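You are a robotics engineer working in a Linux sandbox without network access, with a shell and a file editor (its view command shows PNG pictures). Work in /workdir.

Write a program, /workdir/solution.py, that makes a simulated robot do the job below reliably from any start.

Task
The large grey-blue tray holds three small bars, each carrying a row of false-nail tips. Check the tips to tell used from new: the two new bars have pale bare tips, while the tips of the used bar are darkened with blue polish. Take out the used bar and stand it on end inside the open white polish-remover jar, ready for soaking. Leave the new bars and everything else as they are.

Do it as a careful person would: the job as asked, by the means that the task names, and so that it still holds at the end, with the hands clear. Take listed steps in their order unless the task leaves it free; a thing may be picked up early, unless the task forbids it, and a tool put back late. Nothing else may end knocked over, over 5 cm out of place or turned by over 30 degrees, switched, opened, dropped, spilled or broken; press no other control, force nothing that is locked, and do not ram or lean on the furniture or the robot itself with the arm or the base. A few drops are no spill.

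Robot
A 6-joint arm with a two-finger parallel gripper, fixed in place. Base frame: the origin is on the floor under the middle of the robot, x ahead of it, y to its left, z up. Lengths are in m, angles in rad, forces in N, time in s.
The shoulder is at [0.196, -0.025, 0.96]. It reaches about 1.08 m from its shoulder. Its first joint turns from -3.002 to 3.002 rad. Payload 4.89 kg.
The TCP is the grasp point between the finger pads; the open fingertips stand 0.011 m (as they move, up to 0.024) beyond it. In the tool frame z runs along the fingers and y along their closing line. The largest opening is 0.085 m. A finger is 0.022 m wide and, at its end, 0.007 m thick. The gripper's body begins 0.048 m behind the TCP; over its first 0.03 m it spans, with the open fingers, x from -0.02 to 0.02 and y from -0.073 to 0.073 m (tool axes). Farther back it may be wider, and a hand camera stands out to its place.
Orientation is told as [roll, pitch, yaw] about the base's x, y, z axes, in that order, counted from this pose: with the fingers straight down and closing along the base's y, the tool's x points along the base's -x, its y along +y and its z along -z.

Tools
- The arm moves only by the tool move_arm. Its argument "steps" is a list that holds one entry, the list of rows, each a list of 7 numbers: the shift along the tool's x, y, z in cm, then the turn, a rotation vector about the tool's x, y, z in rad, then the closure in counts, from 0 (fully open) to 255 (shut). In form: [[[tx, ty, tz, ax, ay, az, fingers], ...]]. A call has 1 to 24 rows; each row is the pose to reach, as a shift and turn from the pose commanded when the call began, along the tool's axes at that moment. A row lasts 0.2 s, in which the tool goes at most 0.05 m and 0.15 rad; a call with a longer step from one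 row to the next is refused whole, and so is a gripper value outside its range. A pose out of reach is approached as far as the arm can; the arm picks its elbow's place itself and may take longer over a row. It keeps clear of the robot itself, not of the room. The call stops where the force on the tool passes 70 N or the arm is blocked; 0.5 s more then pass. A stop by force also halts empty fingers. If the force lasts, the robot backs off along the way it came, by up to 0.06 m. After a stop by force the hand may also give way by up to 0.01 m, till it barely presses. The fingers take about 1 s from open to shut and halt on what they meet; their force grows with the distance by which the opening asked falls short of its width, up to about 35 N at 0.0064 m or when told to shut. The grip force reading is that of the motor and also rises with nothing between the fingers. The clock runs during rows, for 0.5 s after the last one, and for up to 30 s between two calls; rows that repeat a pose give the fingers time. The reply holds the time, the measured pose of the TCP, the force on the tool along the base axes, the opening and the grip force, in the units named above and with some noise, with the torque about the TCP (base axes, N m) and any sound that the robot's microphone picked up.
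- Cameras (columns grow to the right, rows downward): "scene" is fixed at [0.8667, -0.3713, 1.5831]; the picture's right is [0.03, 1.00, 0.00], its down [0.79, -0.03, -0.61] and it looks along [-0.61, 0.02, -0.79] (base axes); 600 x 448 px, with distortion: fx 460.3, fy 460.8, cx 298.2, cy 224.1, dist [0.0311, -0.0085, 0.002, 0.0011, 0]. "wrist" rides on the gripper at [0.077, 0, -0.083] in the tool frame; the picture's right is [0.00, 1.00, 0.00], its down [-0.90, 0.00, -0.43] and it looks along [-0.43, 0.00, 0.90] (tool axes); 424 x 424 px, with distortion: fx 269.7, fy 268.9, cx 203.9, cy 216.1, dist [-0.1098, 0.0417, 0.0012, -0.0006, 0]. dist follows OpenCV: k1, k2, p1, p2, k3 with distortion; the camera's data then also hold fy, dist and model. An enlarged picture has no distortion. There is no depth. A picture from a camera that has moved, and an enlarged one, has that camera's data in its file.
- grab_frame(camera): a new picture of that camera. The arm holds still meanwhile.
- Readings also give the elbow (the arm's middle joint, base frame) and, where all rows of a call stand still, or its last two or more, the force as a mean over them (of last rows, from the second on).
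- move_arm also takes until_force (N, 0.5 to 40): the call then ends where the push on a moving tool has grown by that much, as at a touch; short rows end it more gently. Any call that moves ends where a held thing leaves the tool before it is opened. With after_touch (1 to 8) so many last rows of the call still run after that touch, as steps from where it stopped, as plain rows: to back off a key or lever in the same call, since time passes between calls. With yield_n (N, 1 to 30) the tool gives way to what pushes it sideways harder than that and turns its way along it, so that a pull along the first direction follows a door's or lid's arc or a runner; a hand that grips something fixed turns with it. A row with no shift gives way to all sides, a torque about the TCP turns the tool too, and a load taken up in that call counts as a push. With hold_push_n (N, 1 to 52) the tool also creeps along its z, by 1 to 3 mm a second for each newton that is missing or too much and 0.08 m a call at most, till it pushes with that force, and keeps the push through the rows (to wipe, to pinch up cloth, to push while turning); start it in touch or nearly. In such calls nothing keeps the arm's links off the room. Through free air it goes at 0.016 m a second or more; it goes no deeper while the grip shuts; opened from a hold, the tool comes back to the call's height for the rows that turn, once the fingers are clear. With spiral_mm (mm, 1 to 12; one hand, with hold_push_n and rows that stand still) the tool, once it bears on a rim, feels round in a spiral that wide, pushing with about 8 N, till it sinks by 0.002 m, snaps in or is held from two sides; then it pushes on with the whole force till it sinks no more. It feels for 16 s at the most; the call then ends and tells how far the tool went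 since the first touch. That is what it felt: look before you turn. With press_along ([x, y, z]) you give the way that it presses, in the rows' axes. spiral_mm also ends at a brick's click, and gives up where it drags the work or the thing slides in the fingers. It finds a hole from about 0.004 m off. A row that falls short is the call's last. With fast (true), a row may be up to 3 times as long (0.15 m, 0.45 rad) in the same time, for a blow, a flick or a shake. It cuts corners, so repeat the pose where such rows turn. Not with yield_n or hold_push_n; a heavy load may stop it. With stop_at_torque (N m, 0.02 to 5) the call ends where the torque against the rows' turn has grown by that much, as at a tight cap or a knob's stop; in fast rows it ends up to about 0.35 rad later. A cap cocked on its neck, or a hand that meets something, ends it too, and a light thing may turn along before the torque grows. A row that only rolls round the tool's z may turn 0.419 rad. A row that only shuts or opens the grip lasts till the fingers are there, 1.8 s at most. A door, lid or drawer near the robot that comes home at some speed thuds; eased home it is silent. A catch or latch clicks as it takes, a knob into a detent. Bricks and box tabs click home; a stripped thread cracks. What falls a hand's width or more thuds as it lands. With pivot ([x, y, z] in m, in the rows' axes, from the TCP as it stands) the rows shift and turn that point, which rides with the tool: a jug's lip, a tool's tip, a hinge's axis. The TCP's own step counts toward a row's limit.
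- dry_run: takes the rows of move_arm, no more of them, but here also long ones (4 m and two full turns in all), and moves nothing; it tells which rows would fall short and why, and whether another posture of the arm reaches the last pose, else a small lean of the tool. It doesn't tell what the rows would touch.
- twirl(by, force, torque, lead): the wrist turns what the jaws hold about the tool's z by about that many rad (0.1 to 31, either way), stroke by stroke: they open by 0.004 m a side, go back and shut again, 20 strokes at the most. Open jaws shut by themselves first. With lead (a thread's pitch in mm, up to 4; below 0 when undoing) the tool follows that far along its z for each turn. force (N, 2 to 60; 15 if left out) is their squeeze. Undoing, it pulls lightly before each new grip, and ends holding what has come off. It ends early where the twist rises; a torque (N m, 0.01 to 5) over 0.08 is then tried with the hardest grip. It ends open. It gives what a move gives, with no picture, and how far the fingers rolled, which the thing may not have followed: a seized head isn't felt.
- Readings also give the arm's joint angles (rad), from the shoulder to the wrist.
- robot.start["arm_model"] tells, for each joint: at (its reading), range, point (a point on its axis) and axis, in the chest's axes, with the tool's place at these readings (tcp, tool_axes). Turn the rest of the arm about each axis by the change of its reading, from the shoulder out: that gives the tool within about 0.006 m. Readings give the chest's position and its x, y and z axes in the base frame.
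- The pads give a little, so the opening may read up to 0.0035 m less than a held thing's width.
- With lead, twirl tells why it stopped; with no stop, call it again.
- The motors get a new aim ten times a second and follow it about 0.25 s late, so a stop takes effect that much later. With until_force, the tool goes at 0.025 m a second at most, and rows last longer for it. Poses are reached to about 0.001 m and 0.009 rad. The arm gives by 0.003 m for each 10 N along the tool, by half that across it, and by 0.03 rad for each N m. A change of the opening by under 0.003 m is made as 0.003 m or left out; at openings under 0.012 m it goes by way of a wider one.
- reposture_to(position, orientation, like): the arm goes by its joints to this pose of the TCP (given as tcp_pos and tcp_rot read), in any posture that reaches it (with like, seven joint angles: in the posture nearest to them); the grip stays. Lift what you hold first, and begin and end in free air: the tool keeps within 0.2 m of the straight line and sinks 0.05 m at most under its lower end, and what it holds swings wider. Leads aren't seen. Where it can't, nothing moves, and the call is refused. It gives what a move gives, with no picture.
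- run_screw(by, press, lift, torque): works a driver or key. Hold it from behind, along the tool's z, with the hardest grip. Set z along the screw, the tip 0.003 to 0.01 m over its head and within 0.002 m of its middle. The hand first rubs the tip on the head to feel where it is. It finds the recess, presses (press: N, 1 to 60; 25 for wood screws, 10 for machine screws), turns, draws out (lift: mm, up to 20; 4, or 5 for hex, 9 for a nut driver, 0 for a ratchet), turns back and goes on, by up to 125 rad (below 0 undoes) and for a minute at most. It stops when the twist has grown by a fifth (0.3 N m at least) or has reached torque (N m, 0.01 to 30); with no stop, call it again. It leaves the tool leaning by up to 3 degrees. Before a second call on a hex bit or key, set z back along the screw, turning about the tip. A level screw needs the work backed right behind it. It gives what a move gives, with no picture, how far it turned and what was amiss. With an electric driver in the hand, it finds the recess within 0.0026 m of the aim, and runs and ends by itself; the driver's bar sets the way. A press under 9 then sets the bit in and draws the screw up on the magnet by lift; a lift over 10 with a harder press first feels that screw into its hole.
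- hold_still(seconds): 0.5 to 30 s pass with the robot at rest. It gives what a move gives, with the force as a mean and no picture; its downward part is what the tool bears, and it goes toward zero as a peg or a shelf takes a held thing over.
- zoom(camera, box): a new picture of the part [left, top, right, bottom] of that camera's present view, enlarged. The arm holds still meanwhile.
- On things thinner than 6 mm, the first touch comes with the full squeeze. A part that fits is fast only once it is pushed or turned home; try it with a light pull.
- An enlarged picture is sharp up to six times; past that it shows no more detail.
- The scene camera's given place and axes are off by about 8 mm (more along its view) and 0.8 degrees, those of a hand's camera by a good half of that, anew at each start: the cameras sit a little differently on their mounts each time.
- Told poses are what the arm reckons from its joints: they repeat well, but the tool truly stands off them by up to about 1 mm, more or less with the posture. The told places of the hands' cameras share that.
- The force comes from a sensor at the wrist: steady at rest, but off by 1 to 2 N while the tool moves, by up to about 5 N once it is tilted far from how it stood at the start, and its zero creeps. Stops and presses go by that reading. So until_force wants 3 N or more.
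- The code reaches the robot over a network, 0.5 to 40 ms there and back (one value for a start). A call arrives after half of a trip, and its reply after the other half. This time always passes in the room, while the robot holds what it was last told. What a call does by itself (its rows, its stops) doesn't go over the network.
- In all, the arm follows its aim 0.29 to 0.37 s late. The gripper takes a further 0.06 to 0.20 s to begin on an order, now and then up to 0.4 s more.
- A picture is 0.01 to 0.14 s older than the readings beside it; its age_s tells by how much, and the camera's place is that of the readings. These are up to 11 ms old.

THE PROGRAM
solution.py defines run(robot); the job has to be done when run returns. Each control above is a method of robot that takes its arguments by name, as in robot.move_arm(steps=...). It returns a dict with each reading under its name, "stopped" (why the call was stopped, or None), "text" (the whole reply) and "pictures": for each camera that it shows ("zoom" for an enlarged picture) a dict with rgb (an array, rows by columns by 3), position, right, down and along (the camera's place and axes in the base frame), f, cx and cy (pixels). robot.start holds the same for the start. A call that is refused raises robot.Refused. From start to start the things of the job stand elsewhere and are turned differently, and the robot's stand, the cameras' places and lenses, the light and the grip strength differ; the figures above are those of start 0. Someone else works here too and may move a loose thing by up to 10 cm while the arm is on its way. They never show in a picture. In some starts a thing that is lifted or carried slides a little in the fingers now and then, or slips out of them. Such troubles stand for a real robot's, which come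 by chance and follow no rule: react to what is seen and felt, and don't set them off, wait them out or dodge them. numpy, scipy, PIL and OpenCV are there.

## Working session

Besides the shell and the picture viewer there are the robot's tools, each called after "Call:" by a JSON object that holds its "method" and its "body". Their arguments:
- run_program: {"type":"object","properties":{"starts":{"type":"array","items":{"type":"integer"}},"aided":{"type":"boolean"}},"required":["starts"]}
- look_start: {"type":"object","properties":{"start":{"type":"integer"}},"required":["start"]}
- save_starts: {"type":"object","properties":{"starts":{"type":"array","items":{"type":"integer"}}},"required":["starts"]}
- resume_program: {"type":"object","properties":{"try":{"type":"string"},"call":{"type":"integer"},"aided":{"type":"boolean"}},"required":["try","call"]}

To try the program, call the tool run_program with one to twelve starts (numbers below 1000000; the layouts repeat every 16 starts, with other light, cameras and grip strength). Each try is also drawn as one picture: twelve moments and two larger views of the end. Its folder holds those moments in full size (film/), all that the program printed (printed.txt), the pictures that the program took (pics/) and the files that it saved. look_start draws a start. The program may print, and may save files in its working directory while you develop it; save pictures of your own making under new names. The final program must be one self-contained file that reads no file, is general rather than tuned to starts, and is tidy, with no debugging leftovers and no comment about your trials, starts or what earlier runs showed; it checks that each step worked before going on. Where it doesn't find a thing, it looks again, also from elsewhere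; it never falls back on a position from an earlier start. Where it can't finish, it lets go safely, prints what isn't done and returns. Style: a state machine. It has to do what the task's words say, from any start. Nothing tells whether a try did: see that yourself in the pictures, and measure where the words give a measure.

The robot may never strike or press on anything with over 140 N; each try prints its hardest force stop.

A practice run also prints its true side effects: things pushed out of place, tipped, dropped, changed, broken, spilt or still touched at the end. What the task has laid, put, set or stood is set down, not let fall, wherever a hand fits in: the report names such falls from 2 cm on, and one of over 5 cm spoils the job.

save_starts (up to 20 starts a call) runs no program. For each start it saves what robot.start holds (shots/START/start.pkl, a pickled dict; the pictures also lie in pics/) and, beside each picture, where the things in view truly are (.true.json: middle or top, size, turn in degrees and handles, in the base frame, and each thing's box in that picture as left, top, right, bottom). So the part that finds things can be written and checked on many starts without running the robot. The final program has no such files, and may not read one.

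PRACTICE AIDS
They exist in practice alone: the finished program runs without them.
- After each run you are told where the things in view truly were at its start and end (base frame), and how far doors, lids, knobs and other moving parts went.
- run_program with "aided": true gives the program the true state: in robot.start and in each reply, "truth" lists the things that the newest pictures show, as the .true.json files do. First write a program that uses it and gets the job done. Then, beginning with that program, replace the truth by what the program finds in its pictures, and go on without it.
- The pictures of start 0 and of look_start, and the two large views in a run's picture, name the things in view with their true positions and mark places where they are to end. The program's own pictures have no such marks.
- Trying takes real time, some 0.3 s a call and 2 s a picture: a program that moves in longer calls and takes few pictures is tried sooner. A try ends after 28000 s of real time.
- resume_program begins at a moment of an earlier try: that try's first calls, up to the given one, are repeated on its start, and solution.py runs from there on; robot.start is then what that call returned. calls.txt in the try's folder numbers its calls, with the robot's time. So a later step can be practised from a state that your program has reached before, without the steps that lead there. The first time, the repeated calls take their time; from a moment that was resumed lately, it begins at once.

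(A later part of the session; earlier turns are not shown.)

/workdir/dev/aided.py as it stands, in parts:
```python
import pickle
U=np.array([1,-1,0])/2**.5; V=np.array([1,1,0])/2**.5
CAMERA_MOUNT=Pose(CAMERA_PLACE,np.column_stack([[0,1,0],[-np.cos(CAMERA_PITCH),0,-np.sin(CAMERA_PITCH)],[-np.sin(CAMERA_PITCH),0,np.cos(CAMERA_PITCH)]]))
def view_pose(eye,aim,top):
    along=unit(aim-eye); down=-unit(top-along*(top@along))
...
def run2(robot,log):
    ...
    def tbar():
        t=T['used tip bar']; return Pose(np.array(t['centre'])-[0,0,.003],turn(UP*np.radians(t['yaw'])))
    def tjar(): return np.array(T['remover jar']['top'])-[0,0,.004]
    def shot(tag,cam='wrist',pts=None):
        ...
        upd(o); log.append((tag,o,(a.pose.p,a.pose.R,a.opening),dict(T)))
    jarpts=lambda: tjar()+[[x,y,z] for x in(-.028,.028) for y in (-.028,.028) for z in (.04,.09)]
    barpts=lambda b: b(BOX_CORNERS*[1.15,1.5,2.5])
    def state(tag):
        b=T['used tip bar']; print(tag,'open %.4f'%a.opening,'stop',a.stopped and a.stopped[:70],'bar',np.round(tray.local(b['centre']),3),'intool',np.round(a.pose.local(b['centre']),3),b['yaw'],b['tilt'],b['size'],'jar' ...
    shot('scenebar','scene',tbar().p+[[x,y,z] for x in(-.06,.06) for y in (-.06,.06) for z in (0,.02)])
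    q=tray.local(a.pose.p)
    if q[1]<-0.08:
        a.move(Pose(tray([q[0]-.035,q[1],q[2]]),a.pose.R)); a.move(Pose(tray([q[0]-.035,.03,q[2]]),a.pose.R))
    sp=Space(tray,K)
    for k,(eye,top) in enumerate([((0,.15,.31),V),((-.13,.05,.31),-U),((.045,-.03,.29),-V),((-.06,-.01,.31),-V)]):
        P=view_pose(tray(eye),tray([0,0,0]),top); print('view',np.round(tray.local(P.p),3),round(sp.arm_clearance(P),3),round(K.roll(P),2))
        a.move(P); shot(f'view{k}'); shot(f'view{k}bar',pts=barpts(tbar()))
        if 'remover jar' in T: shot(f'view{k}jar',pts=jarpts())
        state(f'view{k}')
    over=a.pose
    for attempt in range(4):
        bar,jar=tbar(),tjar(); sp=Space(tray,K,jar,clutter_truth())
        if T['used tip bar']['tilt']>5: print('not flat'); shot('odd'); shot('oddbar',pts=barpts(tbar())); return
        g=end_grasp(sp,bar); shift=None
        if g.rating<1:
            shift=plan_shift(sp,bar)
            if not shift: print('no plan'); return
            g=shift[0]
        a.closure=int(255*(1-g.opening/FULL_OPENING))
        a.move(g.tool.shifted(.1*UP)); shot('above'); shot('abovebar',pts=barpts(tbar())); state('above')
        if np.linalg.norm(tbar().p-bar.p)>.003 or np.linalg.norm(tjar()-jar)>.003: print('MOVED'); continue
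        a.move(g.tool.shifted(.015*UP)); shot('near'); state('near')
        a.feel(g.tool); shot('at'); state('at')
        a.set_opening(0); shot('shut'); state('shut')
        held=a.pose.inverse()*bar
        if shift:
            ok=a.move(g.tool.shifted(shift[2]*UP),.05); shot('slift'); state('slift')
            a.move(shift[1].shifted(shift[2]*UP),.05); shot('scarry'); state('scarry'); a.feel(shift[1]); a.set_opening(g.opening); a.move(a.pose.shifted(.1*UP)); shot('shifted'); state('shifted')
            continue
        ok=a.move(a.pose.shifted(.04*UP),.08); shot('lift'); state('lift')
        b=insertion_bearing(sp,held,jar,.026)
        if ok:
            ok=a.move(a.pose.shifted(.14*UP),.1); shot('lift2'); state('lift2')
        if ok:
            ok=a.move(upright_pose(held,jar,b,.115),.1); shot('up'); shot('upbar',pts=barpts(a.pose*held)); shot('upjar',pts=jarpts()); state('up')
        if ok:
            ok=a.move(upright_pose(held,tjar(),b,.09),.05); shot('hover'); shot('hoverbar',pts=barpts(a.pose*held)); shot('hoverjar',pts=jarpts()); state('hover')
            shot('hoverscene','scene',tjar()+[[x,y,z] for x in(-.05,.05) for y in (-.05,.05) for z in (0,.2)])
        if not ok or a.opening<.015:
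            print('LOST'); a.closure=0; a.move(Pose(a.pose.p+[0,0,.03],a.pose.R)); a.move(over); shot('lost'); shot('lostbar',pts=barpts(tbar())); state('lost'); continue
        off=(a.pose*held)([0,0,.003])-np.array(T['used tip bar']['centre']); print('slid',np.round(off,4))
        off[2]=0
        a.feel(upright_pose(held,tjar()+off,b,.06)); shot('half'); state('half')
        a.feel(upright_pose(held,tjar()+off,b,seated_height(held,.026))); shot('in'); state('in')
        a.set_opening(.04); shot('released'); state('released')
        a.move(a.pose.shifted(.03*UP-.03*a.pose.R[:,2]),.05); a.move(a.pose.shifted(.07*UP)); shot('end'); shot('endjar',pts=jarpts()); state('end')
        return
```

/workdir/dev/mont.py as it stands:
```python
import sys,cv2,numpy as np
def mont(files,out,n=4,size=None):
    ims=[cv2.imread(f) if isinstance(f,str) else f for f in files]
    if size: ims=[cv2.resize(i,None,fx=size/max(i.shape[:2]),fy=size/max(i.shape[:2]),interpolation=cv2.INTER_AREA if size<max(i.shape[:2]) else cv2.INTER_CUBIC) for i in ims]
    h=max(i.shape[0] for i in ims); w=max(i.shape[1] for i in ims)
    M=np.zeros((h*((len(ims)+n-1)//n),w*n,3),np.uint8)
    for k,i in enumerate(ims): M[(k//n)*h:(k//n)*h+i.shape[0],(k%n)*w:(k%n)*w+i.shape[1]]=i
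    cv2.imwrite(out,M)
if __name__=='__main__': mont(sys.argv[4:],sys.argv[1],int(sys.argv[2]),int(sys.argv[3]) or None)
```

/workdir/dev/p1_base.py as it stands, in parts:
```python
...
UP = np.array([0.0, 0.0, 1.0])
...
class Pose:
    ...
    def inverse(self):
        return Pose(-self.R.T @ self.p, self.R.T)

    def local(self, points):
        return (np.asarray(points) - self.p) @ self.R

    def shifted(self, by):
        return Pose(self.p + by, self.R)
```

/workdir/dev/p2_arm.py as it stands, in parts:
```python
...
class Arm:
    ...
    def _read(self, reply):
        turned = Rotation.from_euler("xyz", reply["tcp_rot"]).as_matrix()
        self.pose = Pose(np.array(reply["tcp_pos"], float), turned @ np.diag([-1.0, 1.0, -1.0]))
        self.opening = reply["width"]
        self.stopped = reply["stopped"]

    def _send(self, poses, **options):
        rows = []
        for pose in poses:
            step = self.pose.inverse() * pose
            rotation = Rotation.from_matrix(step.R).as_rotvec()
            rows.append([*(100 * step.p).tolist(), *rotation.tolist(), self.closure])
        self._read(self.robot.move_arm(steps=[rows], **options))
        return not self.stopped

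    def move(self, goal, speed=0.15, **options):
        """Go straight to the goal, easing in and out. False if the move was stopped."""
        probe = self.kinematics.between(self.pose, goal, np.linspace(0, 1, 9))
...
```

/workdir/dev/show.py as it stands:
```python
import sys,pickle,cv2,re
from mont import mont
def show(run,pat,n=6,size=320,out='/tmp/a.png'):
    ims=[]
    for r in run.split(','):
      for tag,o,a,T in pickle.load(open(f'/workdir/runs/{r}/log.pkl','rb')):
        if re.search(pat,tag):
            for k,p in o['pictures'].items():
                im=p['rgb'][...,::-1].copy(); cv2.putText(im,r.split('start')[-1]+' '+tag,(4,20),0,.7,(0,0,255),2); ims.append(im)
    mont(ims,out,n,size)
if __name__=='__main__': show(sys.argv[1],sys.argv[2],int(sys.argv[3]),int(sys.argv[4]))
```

```bash
cd /workdir; python3 - <<'E'
s=open('dev/p2_arm.py').read()
s=s.replace("""        self._read(self.robot.move_arm(steps=[rows], **options))
        return not self.stopped
""","""        self._read(self.robot.move_arm(steps=[rows], **options))
        miss = self.pose.inverse() * poses[-1]
        return (not self.stopped and np.linalg.norm(miss.p) < 0.008
                and Rotation.from_matrix(miss.R).magnitude() < 0.04)
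""")
open('dev/p2_arm.py','w').write(s)
s=open('dev/aided.py').read()
s=s.replace("a.move(Pose(tray([q[0]-.035,q[1],q[2]]),a.pose.R)); a.move(Pose(tray([q[0]-.035,.03,q[2]]),a.pose.R))","assert a.move(Pose(tray([q[0]-.025,q[1]+.1,q[2]]),a.pose.R)); assert a.move(Pose(tray([q[0]-.025,.03,q[2]]),a.pose.R))")
s=s.replace("a.move(P); shot","assert a.move(P); shot")
s=s.replace("shot('near'); state('near')","shot('near'); state('near')\n        if np.linalg.norm(tbar().p-bar.p)>.003 or np.linalg.norm(tjar()-jar)>.003: print('MOVED near',tray.local(tbar().p),tray.local(tjar())); a.move(a.pose.shifted(.1*UP)); continue")
s=s.replace("b=T['used tip bar']; print(tag,","b=T['used tip bar']; dbg(tag,").replace("print('view',","dbg('view',")
s=s.replace("import pickle\n","import pickle\ndef dbg(*a):\n    with open('dbg.txt','a') as f: print(*a,file=f)\n")
s=s.replace("print('LOST');","print('LOST',a.stopped);").replace("range(4):\n        bar,jar","range(6):\n        bar,jar")
open('dev/aided.py','w').write(s)
E
cat dev/p1_base.py dev/p2_arm.py dev/p4_plan.py dev/aided.py > solution.py
```

```text
(no output)
```

Call:
{"method": "run_program", "body": {"starts": [13,4,6,8,10,11,12,15], "aided": true}}

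```text
start 13: the program ran to its end; ended at 79 s after 70 calls; force stops 0; side effects: none; picture: runs/009_start13/film.png
truly, at the start (base frame, m): used tip bar middle [0.573, -0.488, 0.855], turned 45.0 degrees; lipstick cap middle [0.451, -0.423, 0.898], turned -45.0 degrees
truly, at the end (base frame, m): used tip bar middle [0.555, -0.413, 0.896], turned -30.0 degrees; nail remover jar middle [0.552, -0.413, 0.886], turned 135.0 degrees; powder case middle [0.545, -0.335, 0.871], turned -45.0 degrees; lipstick cap middle [0.451, -0.423, 0.898], turned -45.0 degrees; lipstick middle [0.451, -0.423, 0.879], turned -45.0 degrees; plastic tray middle [0.578, -0.476, 0.862], turned -45.0 degrees; bare tip bar middle [0.686, -0.502, 0.855], turned -45.0 degrees; bare tip bar middle [0.608, -0.58, 0.855], turned -45.0 degrees; lid middle [0.63, -0.742, 0.852], turned -45.0 degrees
slid [-0.0007  0.0003 -0.0001]

start 4: the program ran to its end; ended at 71 s after 69 calls; force stops 0; side effects: none; picture: runs/009_start4/film.png
truly, at the start (base frame, m): used tip bar middle [0.573, -0.488, 0.855], turned 45.0 degrees; remover jar top [0.494, -0.471, 0.85], turned -171.0 degrees; powder case middle [0.544, -0.335, 0.871], turned -45.0 degrees
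truly, at the end (base frame, m): used tip bar middle [0.493, -0.466, 0.896], turned 27.0 degrees; remover jar top [0.494, -0.471, 0.85], turned -171.0 degrees; lipstick cap middle [0.451, -0.423, 0.898], turned -45.0 degrees; nail remover jar middle [0.494, -0.471, 0.886], turned -171.0 degrees; lipstick middle [0.451, -0.423, 0.879], turned -45.0 degrees; powder case middle [0.544, -0.335, 0.871], turned -45.0 degrees; plastic tray middle [0.578, -0.476, 0.862], turned -45.0 degrees; bare tip bar middle [0.608, -0.58, 0.855], turned -45.0 degrees; bare tip bar middle [0.686, -0.502, 0.855], turned -45.0 degrees; lid middle [0.629, -0.742, 0.852], turned -45.0 degrees; comic book middle [0.437, -0.471, 0.662], turned 135.0 degrees; comic book middle [0.464, -0.502, 0.662], turned 135.0 degrees; comic book middle [0.446, -0.491, 0.662], turned 135.0 degrees; comic book middle [0.479, -0.516, 0.662], turned 135.0 degrees; comic book middle [0.489, -0.535, 0.662], turned 135.0 degrees; comic book middle [0.509, -0.544, 0.662], turned 135.0 degrees
LOST stopped in row 7: the held thing left the tool; the commanded pose is now the measured one
slid [-0.     -0.0004  0.    ]

start 6: the program ran to its end; ended at 55 s after 54 calls; force stops 0; side effects: tip bar on the floor; picture: runs/009_start6/film.png
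truly, at the start (base frame, m): used tip bar middle [0.608, -0.452, 0.855], turned 45.0 degrees; remover jar top [0.559, -0.374, 0.85], turned 135.0 degrees; lipstick cap middle [0.487, -0.387, 0.898], turned -45.0 degrees
truly, at the end (base frame, m): used tip bar middle [0.507, -0.065, 0.009], turned 88.0 degrees; lipstick cap middle [0.487, -0.387, 0.898], turned -45.0 degrees; nail remover jar middle [0.56, -0.374, 0.886], turned 135.0 degrees; powder case middle [0.58, -0.3, 0.871], turned -45.0 degrees; lipstick middle [0.487, -0.387, 0.879], turned -45.0 degrees; plastic tray middle [0.613, -0.44, 0.862], turned -45.0 degrees; bare tip bar middle [0.721, -0.466, 0.855], turned -45.0 degrees; bare tip bar middle [0.644, -0.544, 0.855], turned -45.0 degrees
slid [0.001  0.0044 0.0031]

start 8: the program ran to its end; ended at 91 s after 77 calls; force stops 0; side effects: none; picture: runs/009_start8/film.png
truly, at the start (base frame, m): used tip bar middle [0.502, -0.417, 0.855], turned 45.0 degrees; remover jar top [0.419, -0.4, 0.85], turned 69.0 degrees; lipstick cap middle [0.381, -0.352, 0.898], turned -45.0 degrees; lipstick middle [0.381, -0.352, 0.879], turned -45.0 degrees; nail remover jar middle [0.419, -0.4, 0.886], turned 69.0 degrees; powder case middle [0.474, -0.264, 0.871], turned -45.0 degrees; plastic tray middle [0.507, -0.405, 0.862], turned -45.0 degrees; bare tip bar middle [0.538, -0.509, 0.855], turned -45.0 degrees; bare tip bar middle [0.615, -0.431, 0.855], turned -45.0 degrees
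truly, at the end (base frame, m): used tip bar middle [0.42, -0.398, 0.896], turned -103.0 degrees; remover jar top [0.419, -0.4, 0.85], turned 69.0 degrees; lipstick cap middle [0.381, -0.352, 0.898], turned -45.0 degrees; nail remover jar middle [0.419, -0.4, 0.886], turned 69.0 degrees; lipstick middle [0.381, -0.352, 0.879], turned -45.0 degrees; powder case middle [0.474, -0.264, 0.871], turned -45.0 degrees; plastic tray middle [0.507, -0.405, 0.862], turned -45.0 degrees; bare tip bar middle [0.538, -0.509, 0.855], turned -45.0 degrees; bare tip bar middle [0.615, -0.431, 0.855], turned -45.0 degrees; lid middle [0.559, -0.672, 0.852], turned -45.0 degrees; comic book middle [0.366, -0.4, 0.662], turned 135.0 degrees
truly, parts that move: keepsake box lid turns from 0 (shut) to 125 (open) degrees: -0 at the start, -0 to -0 on the way, -0 at the end
MOVED near [-0.05515433  0.04949747  0.006     ] [-0.06576093 -0.05868986  0.        ]
slid [-0.0011 -0.001   0.0011]

start 10: the program ran to its end; ended at 66 s after 63 calls; force stops 0; side effects: none; picture: runs/009_start10/film.png
truly, at the start (base frame, m): used tip bar middle [0.573, -0.417, 0.855], turned 45.0 degrees; powder case middle [0.545, -0.264, 0.871], turned -45.0 degrees; lipstick cap middle [0.451, -0.352, 0.898], turned -45.0 degrees; nail remover jar middle [0.516, -0.376, 0.886], turned 117.0 degrees; lipstick middle [0.451, -0.352, 0.879], turned -45.0 degrees; plastic tray middle [0.578, -0.405, 0.862], turned -45.0 degrees; bare tip bar middle [0.686, -0.431, 0.855], turned -45.0 degrees; bare tip bar middle [0.608, -0.509, 0.855], turned -45.0 degrees; face mask box middle [0.873, -0.336, 0.824], turned -51.0 degrees
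truly, at the end (base frame, m): used tip bar middle [0.516, -0.377, 0.896], turned -65.0 degrees; remover jar top [0.516, -0.376, 0.85], turned 117.0 degrees; lipstick cap middle [0.451, -0.352, 0.898], turned -45.0 degrees; nail remover jar middle [0.516, -0.376, 0.886], turned 117.0 degrees; powder case middle [0.545, -0.264, 0.871], turned -45.0 degrees; lipstick middle [0.451, -0.352, 0.879], turned -45.0 degrees; plastic tray middle [0.578, -0.405, 0.862], turned -45.0 degrees; bare tip bar middle [0.686, -0.431, 0.855], turned -45.0 degrees; bare tip bar middle [0.608, -0.509, 0.855], turned -45.0 degrees; lid middle [0.63, -0.672, 0.852], turned -45.0 degrees
truly, parts that move: keepsake box lid turns from 0 (shut) to 125 (open) degrees: -0 at the start, -0 to -0 on the way, -0 at the end
LOST stopped in row 5: the held thing left the tool; the commanded pose is now the measured one
slid [0.0004 0.0023 0.0002]

start 11: the program ran to its end; ended at 55 s after 52 calls; force stops 0; side effects: none; picture: runs/009_start11/film.png
truly, at the start (base frame, m): used tip bar middle [0.573, -0.488, 0.855], turned 45.0 degrees; remover jar top [0.485, -0.48, 0.85], turned -175.0 degrees; lipstick cap middle [0.451, -0.423, 0.898], turned -45.0 degrees; lipstick middle [0.451, -0.423, 0.879], turned -45.0 degrees; nail remover jar middle [0.485, -0.48, 0.886], turned -175.0 degrees; powder case middle [0.545, -0.335, 0.871], turned -45.0 degrees; plastic tray middle [0.578, -0.476, 0.862], turned -45.0 degrees; bare tip bar middle [0.608, -0.58, 0.855], turned -45.0 degrees; bare tip bar middle [0.686, -0.502, 0.855], turned -45.0 degrees
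truly, at the end (base frame, m): used tip bar middle [0.485, -0.478, 0.896], turned 8.0 degrees; remover jar top [0.485, -0.48, 0.85], turned -175.0 degrees; lipstick cap middle [0.451, -0.423, 0.898], turned -45.0 degrees; nail remover jar middle [0.485, -0.48, 0.886], turned -175.0 degrees; lipstick middle [0.451, -0.423, 0.879], turned -45.0 degrees; powder case middle [0.545, -0.335, 0.871], turned -45.0 degrees; plastic tray middle [0.578, -0.476, 0.862], turned -45.0 degrees; bare tip bar middle [0.608, -0.58, 0.855], turned -45.0 degrees; bare tip bar middle [0.686, -0.502, 0.855], turned -45.0 degrees; lid middle [0.63, -0.742, 0.852], turned -45.0 degrees; comic book middle [0.437, -0.471, 0.662], turned 135.0 degrees; comic book middle [0.464, -0.502, 0.662], turned 135.0 degrees; comic book middle [0.446, -0.491, 0.662], turned 135.0 degrees; comic book middle [0.479, -0.516, 0.662], turned 135.0 degrees; comic book middle [0.49, -0.534, 0.662], turned 135.0 degrees; comic book middle [0.509, -0.544, 0.662], turned 135.0 degrees
slid [0.0001 0.002  0.0007]

start 12: the program ran to its end; ended at 54 s after 52 calls; force stops 0; side effects: none; picture: runs/009_start12/film.png
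truly, at the start (base frame, m): used tip bar middle [0.502, -0.417, 0.855], turned 45.0 degrees; remover jar top [0.426, -0.409, 0.85], turned 45.0 degrees; powder case middle [0.474, -0.264, 0.871], turned -45.0 degrees
truly, at the end (base frame, m): used tip bar middle [0.427, -0.408, 0.896], turned -126.0 degrees; remover jar top [0.426, -0.409, 0.85], turned 45.0 degrees; lipstick cap middle [0.38, -0.352, 0.898], turned -45.0 degrees; nail remover jar middle [0.426, -0.409, 0.886], turned 45.0 degrees; lipstick middle [0.38, -0.352, 0.879], turned -45.0 degrees; powder case middle [0.474, -0.264, 0.871], turned -45.0 degrees; plastic tray middle [0.507, -0.405, 0.862], turned -45.0 degrees; bare tip bar middle [0.537, -0.509, 0.855], turned -45.0 degrees; bare tip bar middle [0.615, -0.431, 0.855], turned -45.0 degrees; lid middle [0.559, -0.672, 0.852], turned -45.0 degrees
slid [-0.0007 -0.0008  0.0006]

start 15: the program ran to its end; ended at 58 s after 53 calls; force stops 0; side effects: none; picture: runs/009_start15/film.png
truly, at the start (base frame, m): used tip bar middle [0.573, -0.488, 0.855], turned 45.0 degrees; remover jar top [0.524, -0.445, 0.85], turned 123.0 degrees; lipstick cap middle [0.451, -0.423, 0.898], turned -45.0 degrees; lipstick middle [0.451, -0.423, 0.879], turned -45.0 degrees
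truly, at the end (base frame, m): used tip bar middle [0.524, -0.444, 0.896], turned -51.0 degrees; remover jar top [0.524, -0.445, 0.85], turned 123.0 degrees; lipstick cap middle [0.451, -0.423, 0.898], turned -45.0 degrees; nail remover jar middle [0.524, -0.445, 0.886], turned 123.0 degrees; powder case middle [0.545, -0.335, 0.871], turned -45.0 degrees; lipstick middle [0.451, -0.423, 0.879], turned -45.0 degrees; plastic tray middle [0.578, -0.476, 0.862], turned -45.0 degrees; bare tip bar middle [0.686, -0.502, 0.855], turned -45.0 degrees; bare tip bar middle [0.608, -0.58, 0.855], turned -45.0 degrees; lid middle [0.63, -0.742, 0.852], turned -45.0 degrees
slid [-0.0001 -0.0002  0.    ]
```

```bash
cd /workdir; for s in 4 10 6; do echo == $s; grep -vE "^view" runs/009_start$s/dbg.txt | sed 's/\[0.092, 0.026, 0.018\]//' | cut -c1-190 | head -14; done; cd dev; python3 show.py 009_start6,009_start4 '^(lift|lift2|up|hover|hoverscene|half|in|released|lost)$' 7 270
```

```text
== 4
above open 0.0377 stop None bar [ 0.005 -0.012  0.009] intool [-0.032  0.     0.123] 45.0 0  jar [-0.063 -0.056]
near open 0.0377 stop None bar [ 0.005 -0.012  0.009] intool [ 0.02  -0.     0.056] 45.0 0  jar [-0.063 -0.056]
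at open 0.0377 stop None bar [ 0.005 -0.012  0.009] intool [0.028 0.    0.043] 45.0 0  jar [-0.063 -0.056]
shut open 0.0261 stop None bar [ 0.005 -0.012  0.009] intool [0.028 0.    0.043] 45.0 0  jar [-0.063 -0.056]
lift open 0.0261 stop None bar [ 0.004 -0.013  0.049] intool [0.028 0.    0.044] 45.0 0  jar [-0.063 -0.056]
lift2 open 0.0000 stop stopped in row 7: the held thing left the tool; the commanded pose is  bar [0.007 0.004 0.009] intool [-0.07  -0.002  0.149] 58.0 0  jar [-0.063 -0.056]
lost open 0.0853 stop None bar [0.007 0.004 0.009] intool [-0.016 -0.009  0.212] 58.0 0  jar [-0.063 -0.056]
above open 0.0383 stop None bar [0.007 0.004 0.009] intool [-0.03  -0.001  0.124] 58.0 0  jar [-0.063 -0.056]
near open 0.0383 stop None bar [0.007 0.004 0.009] intool [0.018 0.    0.055] 58.0 0  jar [-0.063 -0.056]
at open 0.0383 stop None bar [0.007 0.004 0.009] intool [0.028 0.    0.043] 58.0 0  jar [-0.063 -0.056]
shut open 0.0261 stop None bar [0.007 0.004 0.009] intool [0.028 0.    0.043] 58.0 0  jar [-0.063 -0.056]
lift open 0.0261 stop None bar [0.007 0.004 0.049] intool [0.028 0.    0.043] 58.0 0  jar [-0.063 -0.056]
lift2 open 0.0261 stop None bar [0.007 0.004 0.189] intool [0.029 0.    0.043] 58.0 0  jar [-0.063 -0.056]
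up open 0.0261 stop None bar [-0.065 -0.054  0.16 ] intool [ 0.029 -0.     0.044] -15.0 90  jar [-0.063 -0.056]
== 10
above open 0.0384 stop None bar [ 0.005 -0.012  0.009] intool [-0.03   0.001  0.124] 45.0 0  jar [-0.064 -0.023]
near open 0.0384 stop None bar [ 0.005 -0.012  0.009] intool [0.019 0.    0.055] 45.0 0  jar [-0.064 -0.023]
at open 0.0384 stop None bar [ 0.005 -0.012  0.009] intool [ 0.028 -0.     0.044] 45.0 0  jar [-0.064 -0.023]
shut open 0.0260 stop None bar [ 0.005 -0.012  0.009] intool [ 0.028 -0.     0.044] 45.0 0  jar [-0.064 -0.023]
lift open 0.0000 stop stopped in row 5: the held thing left the tool; the commanded pose is  bar [ 0.004 -0.008  0.009] intool [0.001 0.    0.074] 42.0 0  jar [-0.064 -0.023]
lost open 0.0853 stop None bar [ 0.004 -0.008  0.009] intool [-0.004 -0.006  0.214] 42.0 0  jar [-0.064 -0.023]
above open 0.0376 stop None bar [ 0.004 -0.008  0.009] intool [-0.031  0.     0.124] 42.0 0  jar [-0.064 -0.023]
near open 0.0376 stop None bar [ 0.004 -0.008  0.009] intool [0.018 0.    0.055] 42.0 0  jar [-0.064 -0.023]
at open 0.0376 stop None bar [ 0.004 -0.008  0.009] intool [ 0.028 -0.     0.043] 42.0 0  jar [-0.064 -0.023]
shut open 0.0260 stop None bar [ 0.004 -0.008  0.009] intool [ 0.028 -0.     0.043] 42.0 0  jar [-0.064 -0.023]
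lift open 0.0260 stop None bar [ 0.003 -0.008  0.049] intool [0.029 0.    0.043] 42.0 0  jar [-0.064 -0.023]
lift2 open 0.0260 stop None bar [ 0.003 -0.008  0.189] intool [ 0.029 -0.     0.043] 42.0 0  jar [-0.064 -0.023]
up open 0.0260 stop None bar [-0.063 -0.025  0.16 ] intool [0.027 0.    0.046] 69.0 94  jar [-0.064 -0.023]
hover open 0.0260 stop None bar [-0.064 -0.023  0.136] intool [0.027 0.    0.045] 75.0 94  jar [-0.064 -0.023]
== 6
above open 0.0385 stop None bar [ 0.005 -0.012  0.009] intool [-0.031  0.     0.124] 45.0 0  jar [-0.085  0.008]
near open 0.0385 stop None bar [ 0.005 -0.012  0.009] intool [ 0.019 -0.     0.055] 45.0 0  jar [-0.085  0.008]
at open 0.0385 stop None bar [ 0.005 -0.012  0.009] intool [ 0.028 -0.     0.043] 45.0 0  jar [-0.085  0.008]
shut open 0.0260 stop None bar [ 0.005 -0.012  0.009] intool [ 0.028 -0.     0.043] 45.0 0  jar [-0.085  0.008]
lift open 0.0260 stop None bar [ 0.005 -0.012  0.049] intool [ 0.028 -0.001  0.043] 45.0 0  jar [-0.085  0.008]
lift2 open 0.0260 stop None bar [ 0.005 -0.012  0.189] intool [ 0.028 -0.     0.043] 45.0 0  jar [-0.085  0.008]
up open 0.0260 stop None bar [-0.084  0.006  0.158] intool [0.028 0.    0.049] 78.0 96  jar [-0.085  0.008]
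hover open 0.0260 stop None bar [-0.083  0.006  0.133] intool [0.028 0.    0.049] 78.0 96  jar [-0.085  0.008]
half open 0.0260 stop stopped in row 5: the force on the tool changed by as much as was aske bar [-0.084  0.008  0.125] intool [ 0.028 -0.     0.049] 75.0 96  jar [-0.085  0.008]
in open 0.0260 stop stopped in row 3: the force on the tool changed by as much as was aske bar [-0.085  0.007  0.125] intool [ 0.028 -0.001  0.049] 75.0 96  jar [-0.085  0.008]
released open 0.0400 stop None bar [-0.342  0.189 -0.836] intool [ 0.97  -0.147  0.386] 88.0 174  jar [-0.084  0.009]
end open 0.0400 stop None bar [-0.34   0.19  -0.837] intool [ 1.052 -0.146  0.475] 88.0 180  jar [-0.084  0.009]
```

View /tmp/a.png

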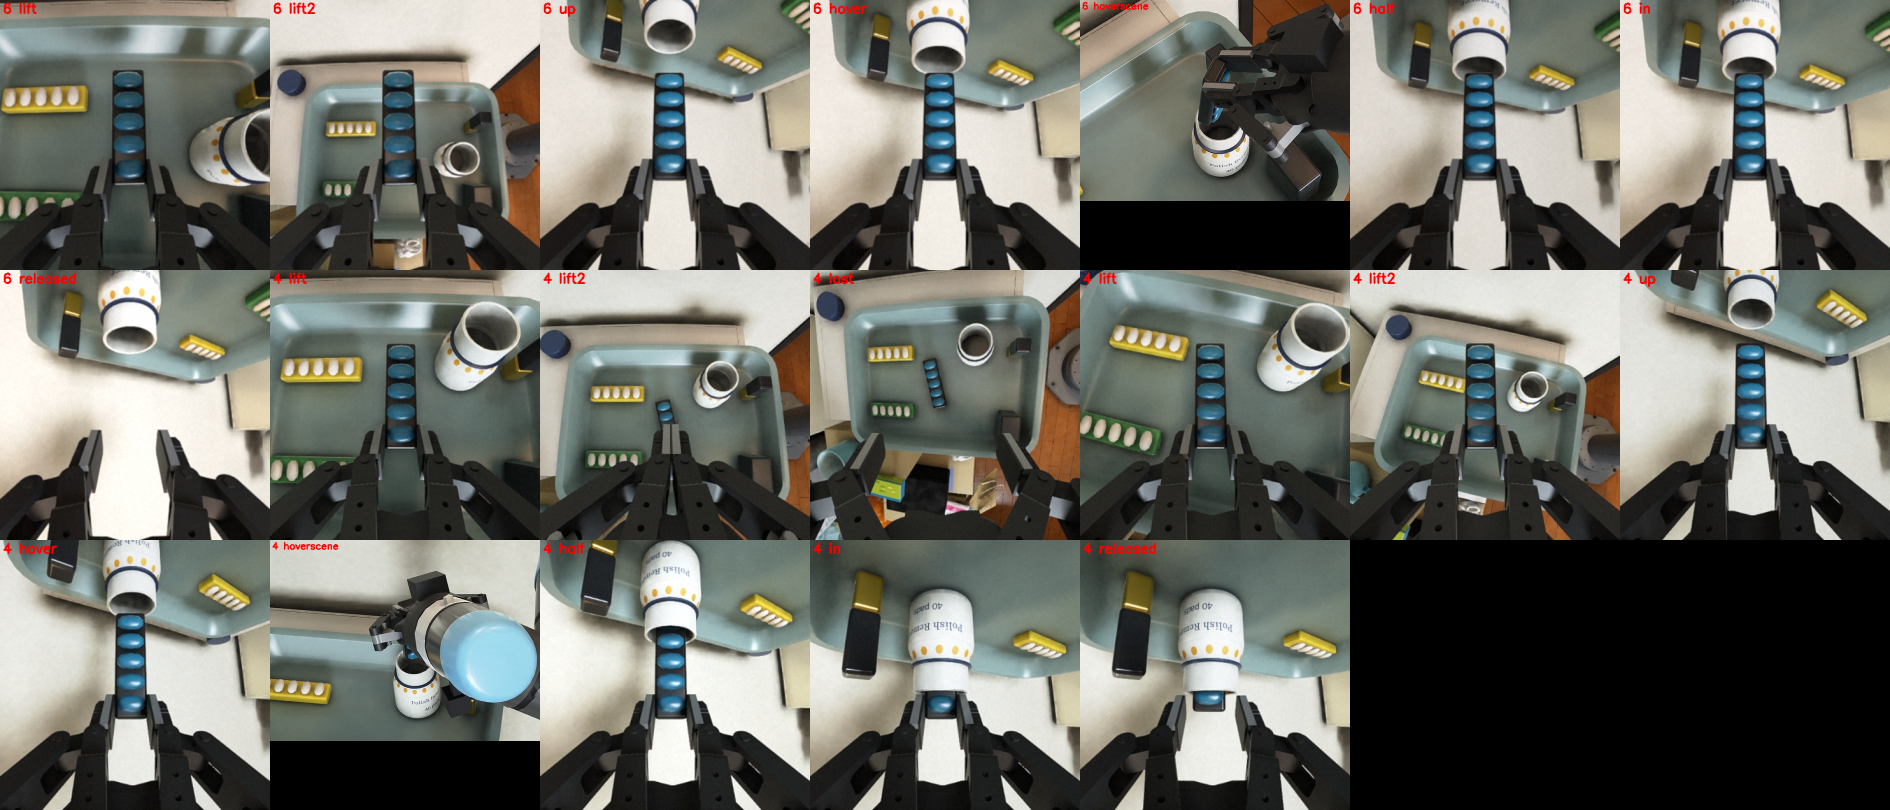

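```bash
cd /workdir; ls; ls dev runs; cat dev/p1_base.py dev/p2_arm.py
```

```text
dev
pics
runs
shots
solution.py
start0
dev:
aided.py
ba0.py
lib.py
mont.py
motion.py
p1_base.py
p2_arm.py
p4_plan.py
plantest.py
show.py

runs:
002_start15
003_start11
004_start4
005_start0
005_start1
006_start0
006_start13
006_start14
006_start2
006_start3
006_start5
006_start7
006_start9
007_start13
008_start13
009_start10
009_start11
009_start12
009_start13
009_start15
009_start4
009_start6
009_start8
import itertools
from dataclasses import dataclass

import cv2
import numpy as np
from scipy import ndimage
from scipy.optimize import least_squares
from scipy.spatial.transform import Rotation

UP = np.array([0.0, 0.0, 1.0])

# The bar, in its own frame: x along it, z towards the tips, origin in the middle of its base.
BAR_HALF = np.array([0.046, 0.013, 0.006])
TIP_PITCH = 0.017
TIP_RISE = 0.009
TIP_HALF = np.array([0.0063, 0.0112, 0.003])
TIPS = np.array([[k * TIP_PITCH, 0.0, TIP_RISE] for k in range(-2, 3)])

# The jar; heights count from the tray's floor.
JAR_HEIGHT = 0.080
JAR_FLOOR = 0.004
JAR_RADIUS = 0.028
JAR_SHOULDER = 0.056
COLLAR_RADIUS = 0.025
RIM_INNER = 0.0200
RIM_OUTER = 0.0222

# The tray, and the room that there is round it.
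TRAY_HALF = np.array([0.175, 0.1325])
TRAY_CORNER = 0.045
TRAY_FLANGE = 0.010
TRAY_SLOPE = 0.020
TRAY_DEPTH = 0.036
WALL_GAP = 0.078
END_GAP = 0.080

# The hand.
FULL_OPENING = 0.0852
PAD_HALF = 0.011
FLOOR_GAP = 0.0015
HELD_LENGTH = 0.021
FINGER_PLAY = 0.006
CAMERA_PLACE = np.array([0.077, 0.0, -0.083])
CAMERA_PITCH = 0.445


def unit(v):
    return v / np.linalg.norm(v, axis=-1, keepdims=True)


def heading(angle):
    return np.array([np.cos(angle), np.sin(angle), 0.0])


def turn(vector):
    return Rotation.from_rotvec(vector).as_matrix()


def axes_from(z, x):
    """The rotation with this z axis whose x axis is nearest to the given one."""
    z = unit(z)
    x = unit(x - z * (x @ z))
    return np.column_stack([x, np.cross(z, x), z])


@dataclass
class Pose:
    p: np.ndarray
    R: np.ndarray

    def __call__(self, points):
        return np.asarray(points) @ self.R.T + self.p

    def __mul__(self, other):
        return Pose(self(other.p), self.R @ other.R)

    def inverse(self):
        return Pose(-self.R.T @ self.p, self.R.T)

    def local(self, points):
        return (np.asarray(points) - self.p) @ self.R

    def shifted(self, by):
        return Pose(self.p + by, self.R)


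# ---------------------------------------------------------------- the arm

def finger_reach(opening):
    """How far the fingertips stand beyond the TCP at this opening."""
    return np.sqrt(0.0575 ** 2 - (0.037 - (FULL_OPENING - opening) / 2) ** 2) - 0.033


def hand_spheres(opening):
    """Spheres (x, y, z, radius) in the tool frame that cover fingers, body and cameras."""
    tip, gap = finger_reach(opening), opening / 2
    links = [  # (y, z) of both ends, half width along x, radius
        ((gap + 0.0035, tip - 0.003), (gap + 0.0035, tip - 0.037), 0.0080, 0.004),
        ((gap + 0.0100, tip - 0.009), (gap + 0.0100, tip - 0.040), 0.0045, 0.004),
        ((gap + 0.0100, tip - 0.043), (gap + 0.0255, tip - 0.051), 0.0080, 0.007),
        ((gap + 0.0255, tip - 0.051), (0.061, -0.073), 0.0080, 0.007),
        ((gap + 0.0075, tip - 0.045), (0.013, -0.078), 0.0135, 0.007),
        ((0.010, -0.080), (0.028, -0.086), 0.0080, 0.018)]
    spheres = [(x, side * y, z, radius)
               for start, end, half, radius in links for y, z in np.linspace(start, end, 8)
               for x in (-half, 0.0, half) for side in (-1, 1)]
    spheres += [(0.0, 0.0, z, 0.041) for z in np.arange(-0.24, -0.11, 0.02)]
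    spheres += [(-0.045, y, z, 0.014) for y in (-0.01, 0.01) for z in (-0.082, -0.095, -0.108)]
    spheres += [(0.085, 0.0, -0.096, 0.022), (0.06, 0.0, -0.11, 0.01)]
    return np.array(spheres)


class Kinematics:
    """Closed-form posture of the arm (elbow up) for a pose of the tool."""

    def __init__(self, start):
        model = start["arm_model"]
        points, axes = np.array(model["point"]), np.array(model["axis"])
        tcp, across = np.array(model["tcp"]), axes[1]
        self.base = points[0] + start["chest position"]
        self.offset = (tcp - points[0]) @ across
        self.forearm_offset = (points[4] - points[0]) @ across
        self.upper = np.linalg.norm(np.cross(points[3] - points[1], across))
        self.fore = np.linalg.norm(np.cross(points[4] - points[3], across))
        self.wrist = (points[5] - points[6]) @ axes[5]
        self.hand = (tcp - points[5]) @ axes[6]
        self.roll_limit = model["range"][6][1] - 0.08

    def _wrist(self, p, z):
        centre = p - self.hand * z
        x, y, _ = centre - self.base
        bearing = np.arctan2(y, x) - np.arcsin(min(1.0, self.offset / np.hypot(x, y)))
        across = heading(bearing + np.pi / 2)
        return centre, across, unit(np.cross(across, z))

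    def roll(self, pose):
        """The last joint's angle."""
        x, _, z = pose.R.T
        link = self._wrist(pose.p, z)[2]
        return np.arctan2(np.cross(link, x) @ z, link @ x)

    def with_roll(self, p, z, roll):
        return Pose(p, axes_from(z, turn(z * roll) @ self._wrist(p, z)[2]))

    def spheres(self, pose):
        """Spheres that cover forearm and wrist, or None where the pose is not safely reached."""
        z = pose.R[:, 2]
        centre, across, link = self._wrist(pose.p, z)
        knuckle = centre + self.wrist * link
        line = knuckle - self.offset * across - self.base
        span = np.linalg.norm(line)
        if (not 0.25 < span < self.upper + self.fore - 0.03 or abs(across @ z) > 0.92
                or abs(self.roll(pose)) > self.roll_limit):
            return None
        bend = np.arccos((self.upper ** 2 + span ** 2 - self.fore ** 2) / (2 * self.upper * span))
        elbow = self.base + self.upper * turn(-bend * across) @ unit(line)
        end = self.base + line + self.forearm_offset * across
        return np.array([[*elbow, 0.055], [*(end - 0.02 * across), 0.04], [*end, 0.04],
                         [*(knuckle + 0.015 * link), 0.045], [*centre, 0.058]])

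    def between(self, start, goal, shares):
        """Poses along a straight way on which the last joint turns evenly within its range."""
        first, last = self.roll(start), self.roll(goal)
        z, goal_z = start.R[:, 2], goal.R[:, 2]
        return [self.with_roll(start.p + s * (goal.p - start.p), unit(z + s * (goal_z - z)),
                               first + s * (last - first)) for s in shares]


class Arm:
    """Moves the tool to poses in the base frame and keeps the newest readings."""

    MAX_ROWS = 20
    TURN_PER_ROW = 0.09

    def __init__(self, robot):
        self.robot = robot
        self.kinematics = Kinematics(robot.start)
        self.closure = 0
        self._read(robot.start)

    def _read(self, reply):
        turned = Rotation.from_euler("xyz", reply["tcp_rot"]).as_matrix()
        self.pose = Pose(np.array(reply["tcp_pos"], float), turned @ np.diag([-1.0, 1.0, -1.0]))
        self.opening = reply["width"]
        self.stopped = reply["stopped"]

    def _send(self, poses, **options):
        rows = []
        for pose in poses:
            step = self.pose.inverse() * pose
            rotation = Rotation.from_matrix(step.R).as_rotvec()
            rows.append([*(100 * step.p).tolist(), *rotation.tolist(), self.closure])
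        self._read(self.robot.move_arm(steps=[rows], **options))
        miss = self.pose.inverse() * poses[-1]
        return (not self.stopped and np.linalg.norm(miss.p) < 0.008
                and Rotation.from_matrix(miss.R).magnitude() < 0.04)

    def move(self, goal, speed=0.15, **options):
        """Go straight to the goal, easing in and out. False if the move was stopped."""
        probe = self.kinematics.between(self.pose, goal, np.linspace(0, 1, 9))
        swing = 8 * max(Rotation.from_matrix(a.R.T @ b.R).magnitude()
                        for a, b in zip(probe, probe[1:]))
        length = np.linalg.norm(goal.p - self.pose.p)
        count = int(max(length / (0.2 * speed), swing / self.TURN_PER_ROW)) + 2
        share = np.linspace(0, 1, count + 1)[1:]
        share -= 0.4 * np.sin(2 * np.pi * share) / (2 * np.pi)
        way = self.kinematics.between(self.pose, goal, share) + [goal]
        return all(self._send(way[k:k + self.MAX_ROWS], **options)
                   for k in range(0, len(way), self.MAX_ROWS))

    def feel(self, goal, speed=0.02):
        """Go slowly to the goal. False if something was touched on the way."""
        return self.move(goal, speed, until_force=4)

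    def set_opening(self, opening):
        self.closure = int(np.clip(round(255 * (1 - opening / FULL_OPENING)), 0, 255))
        self._send([self.pose] * 4)
```

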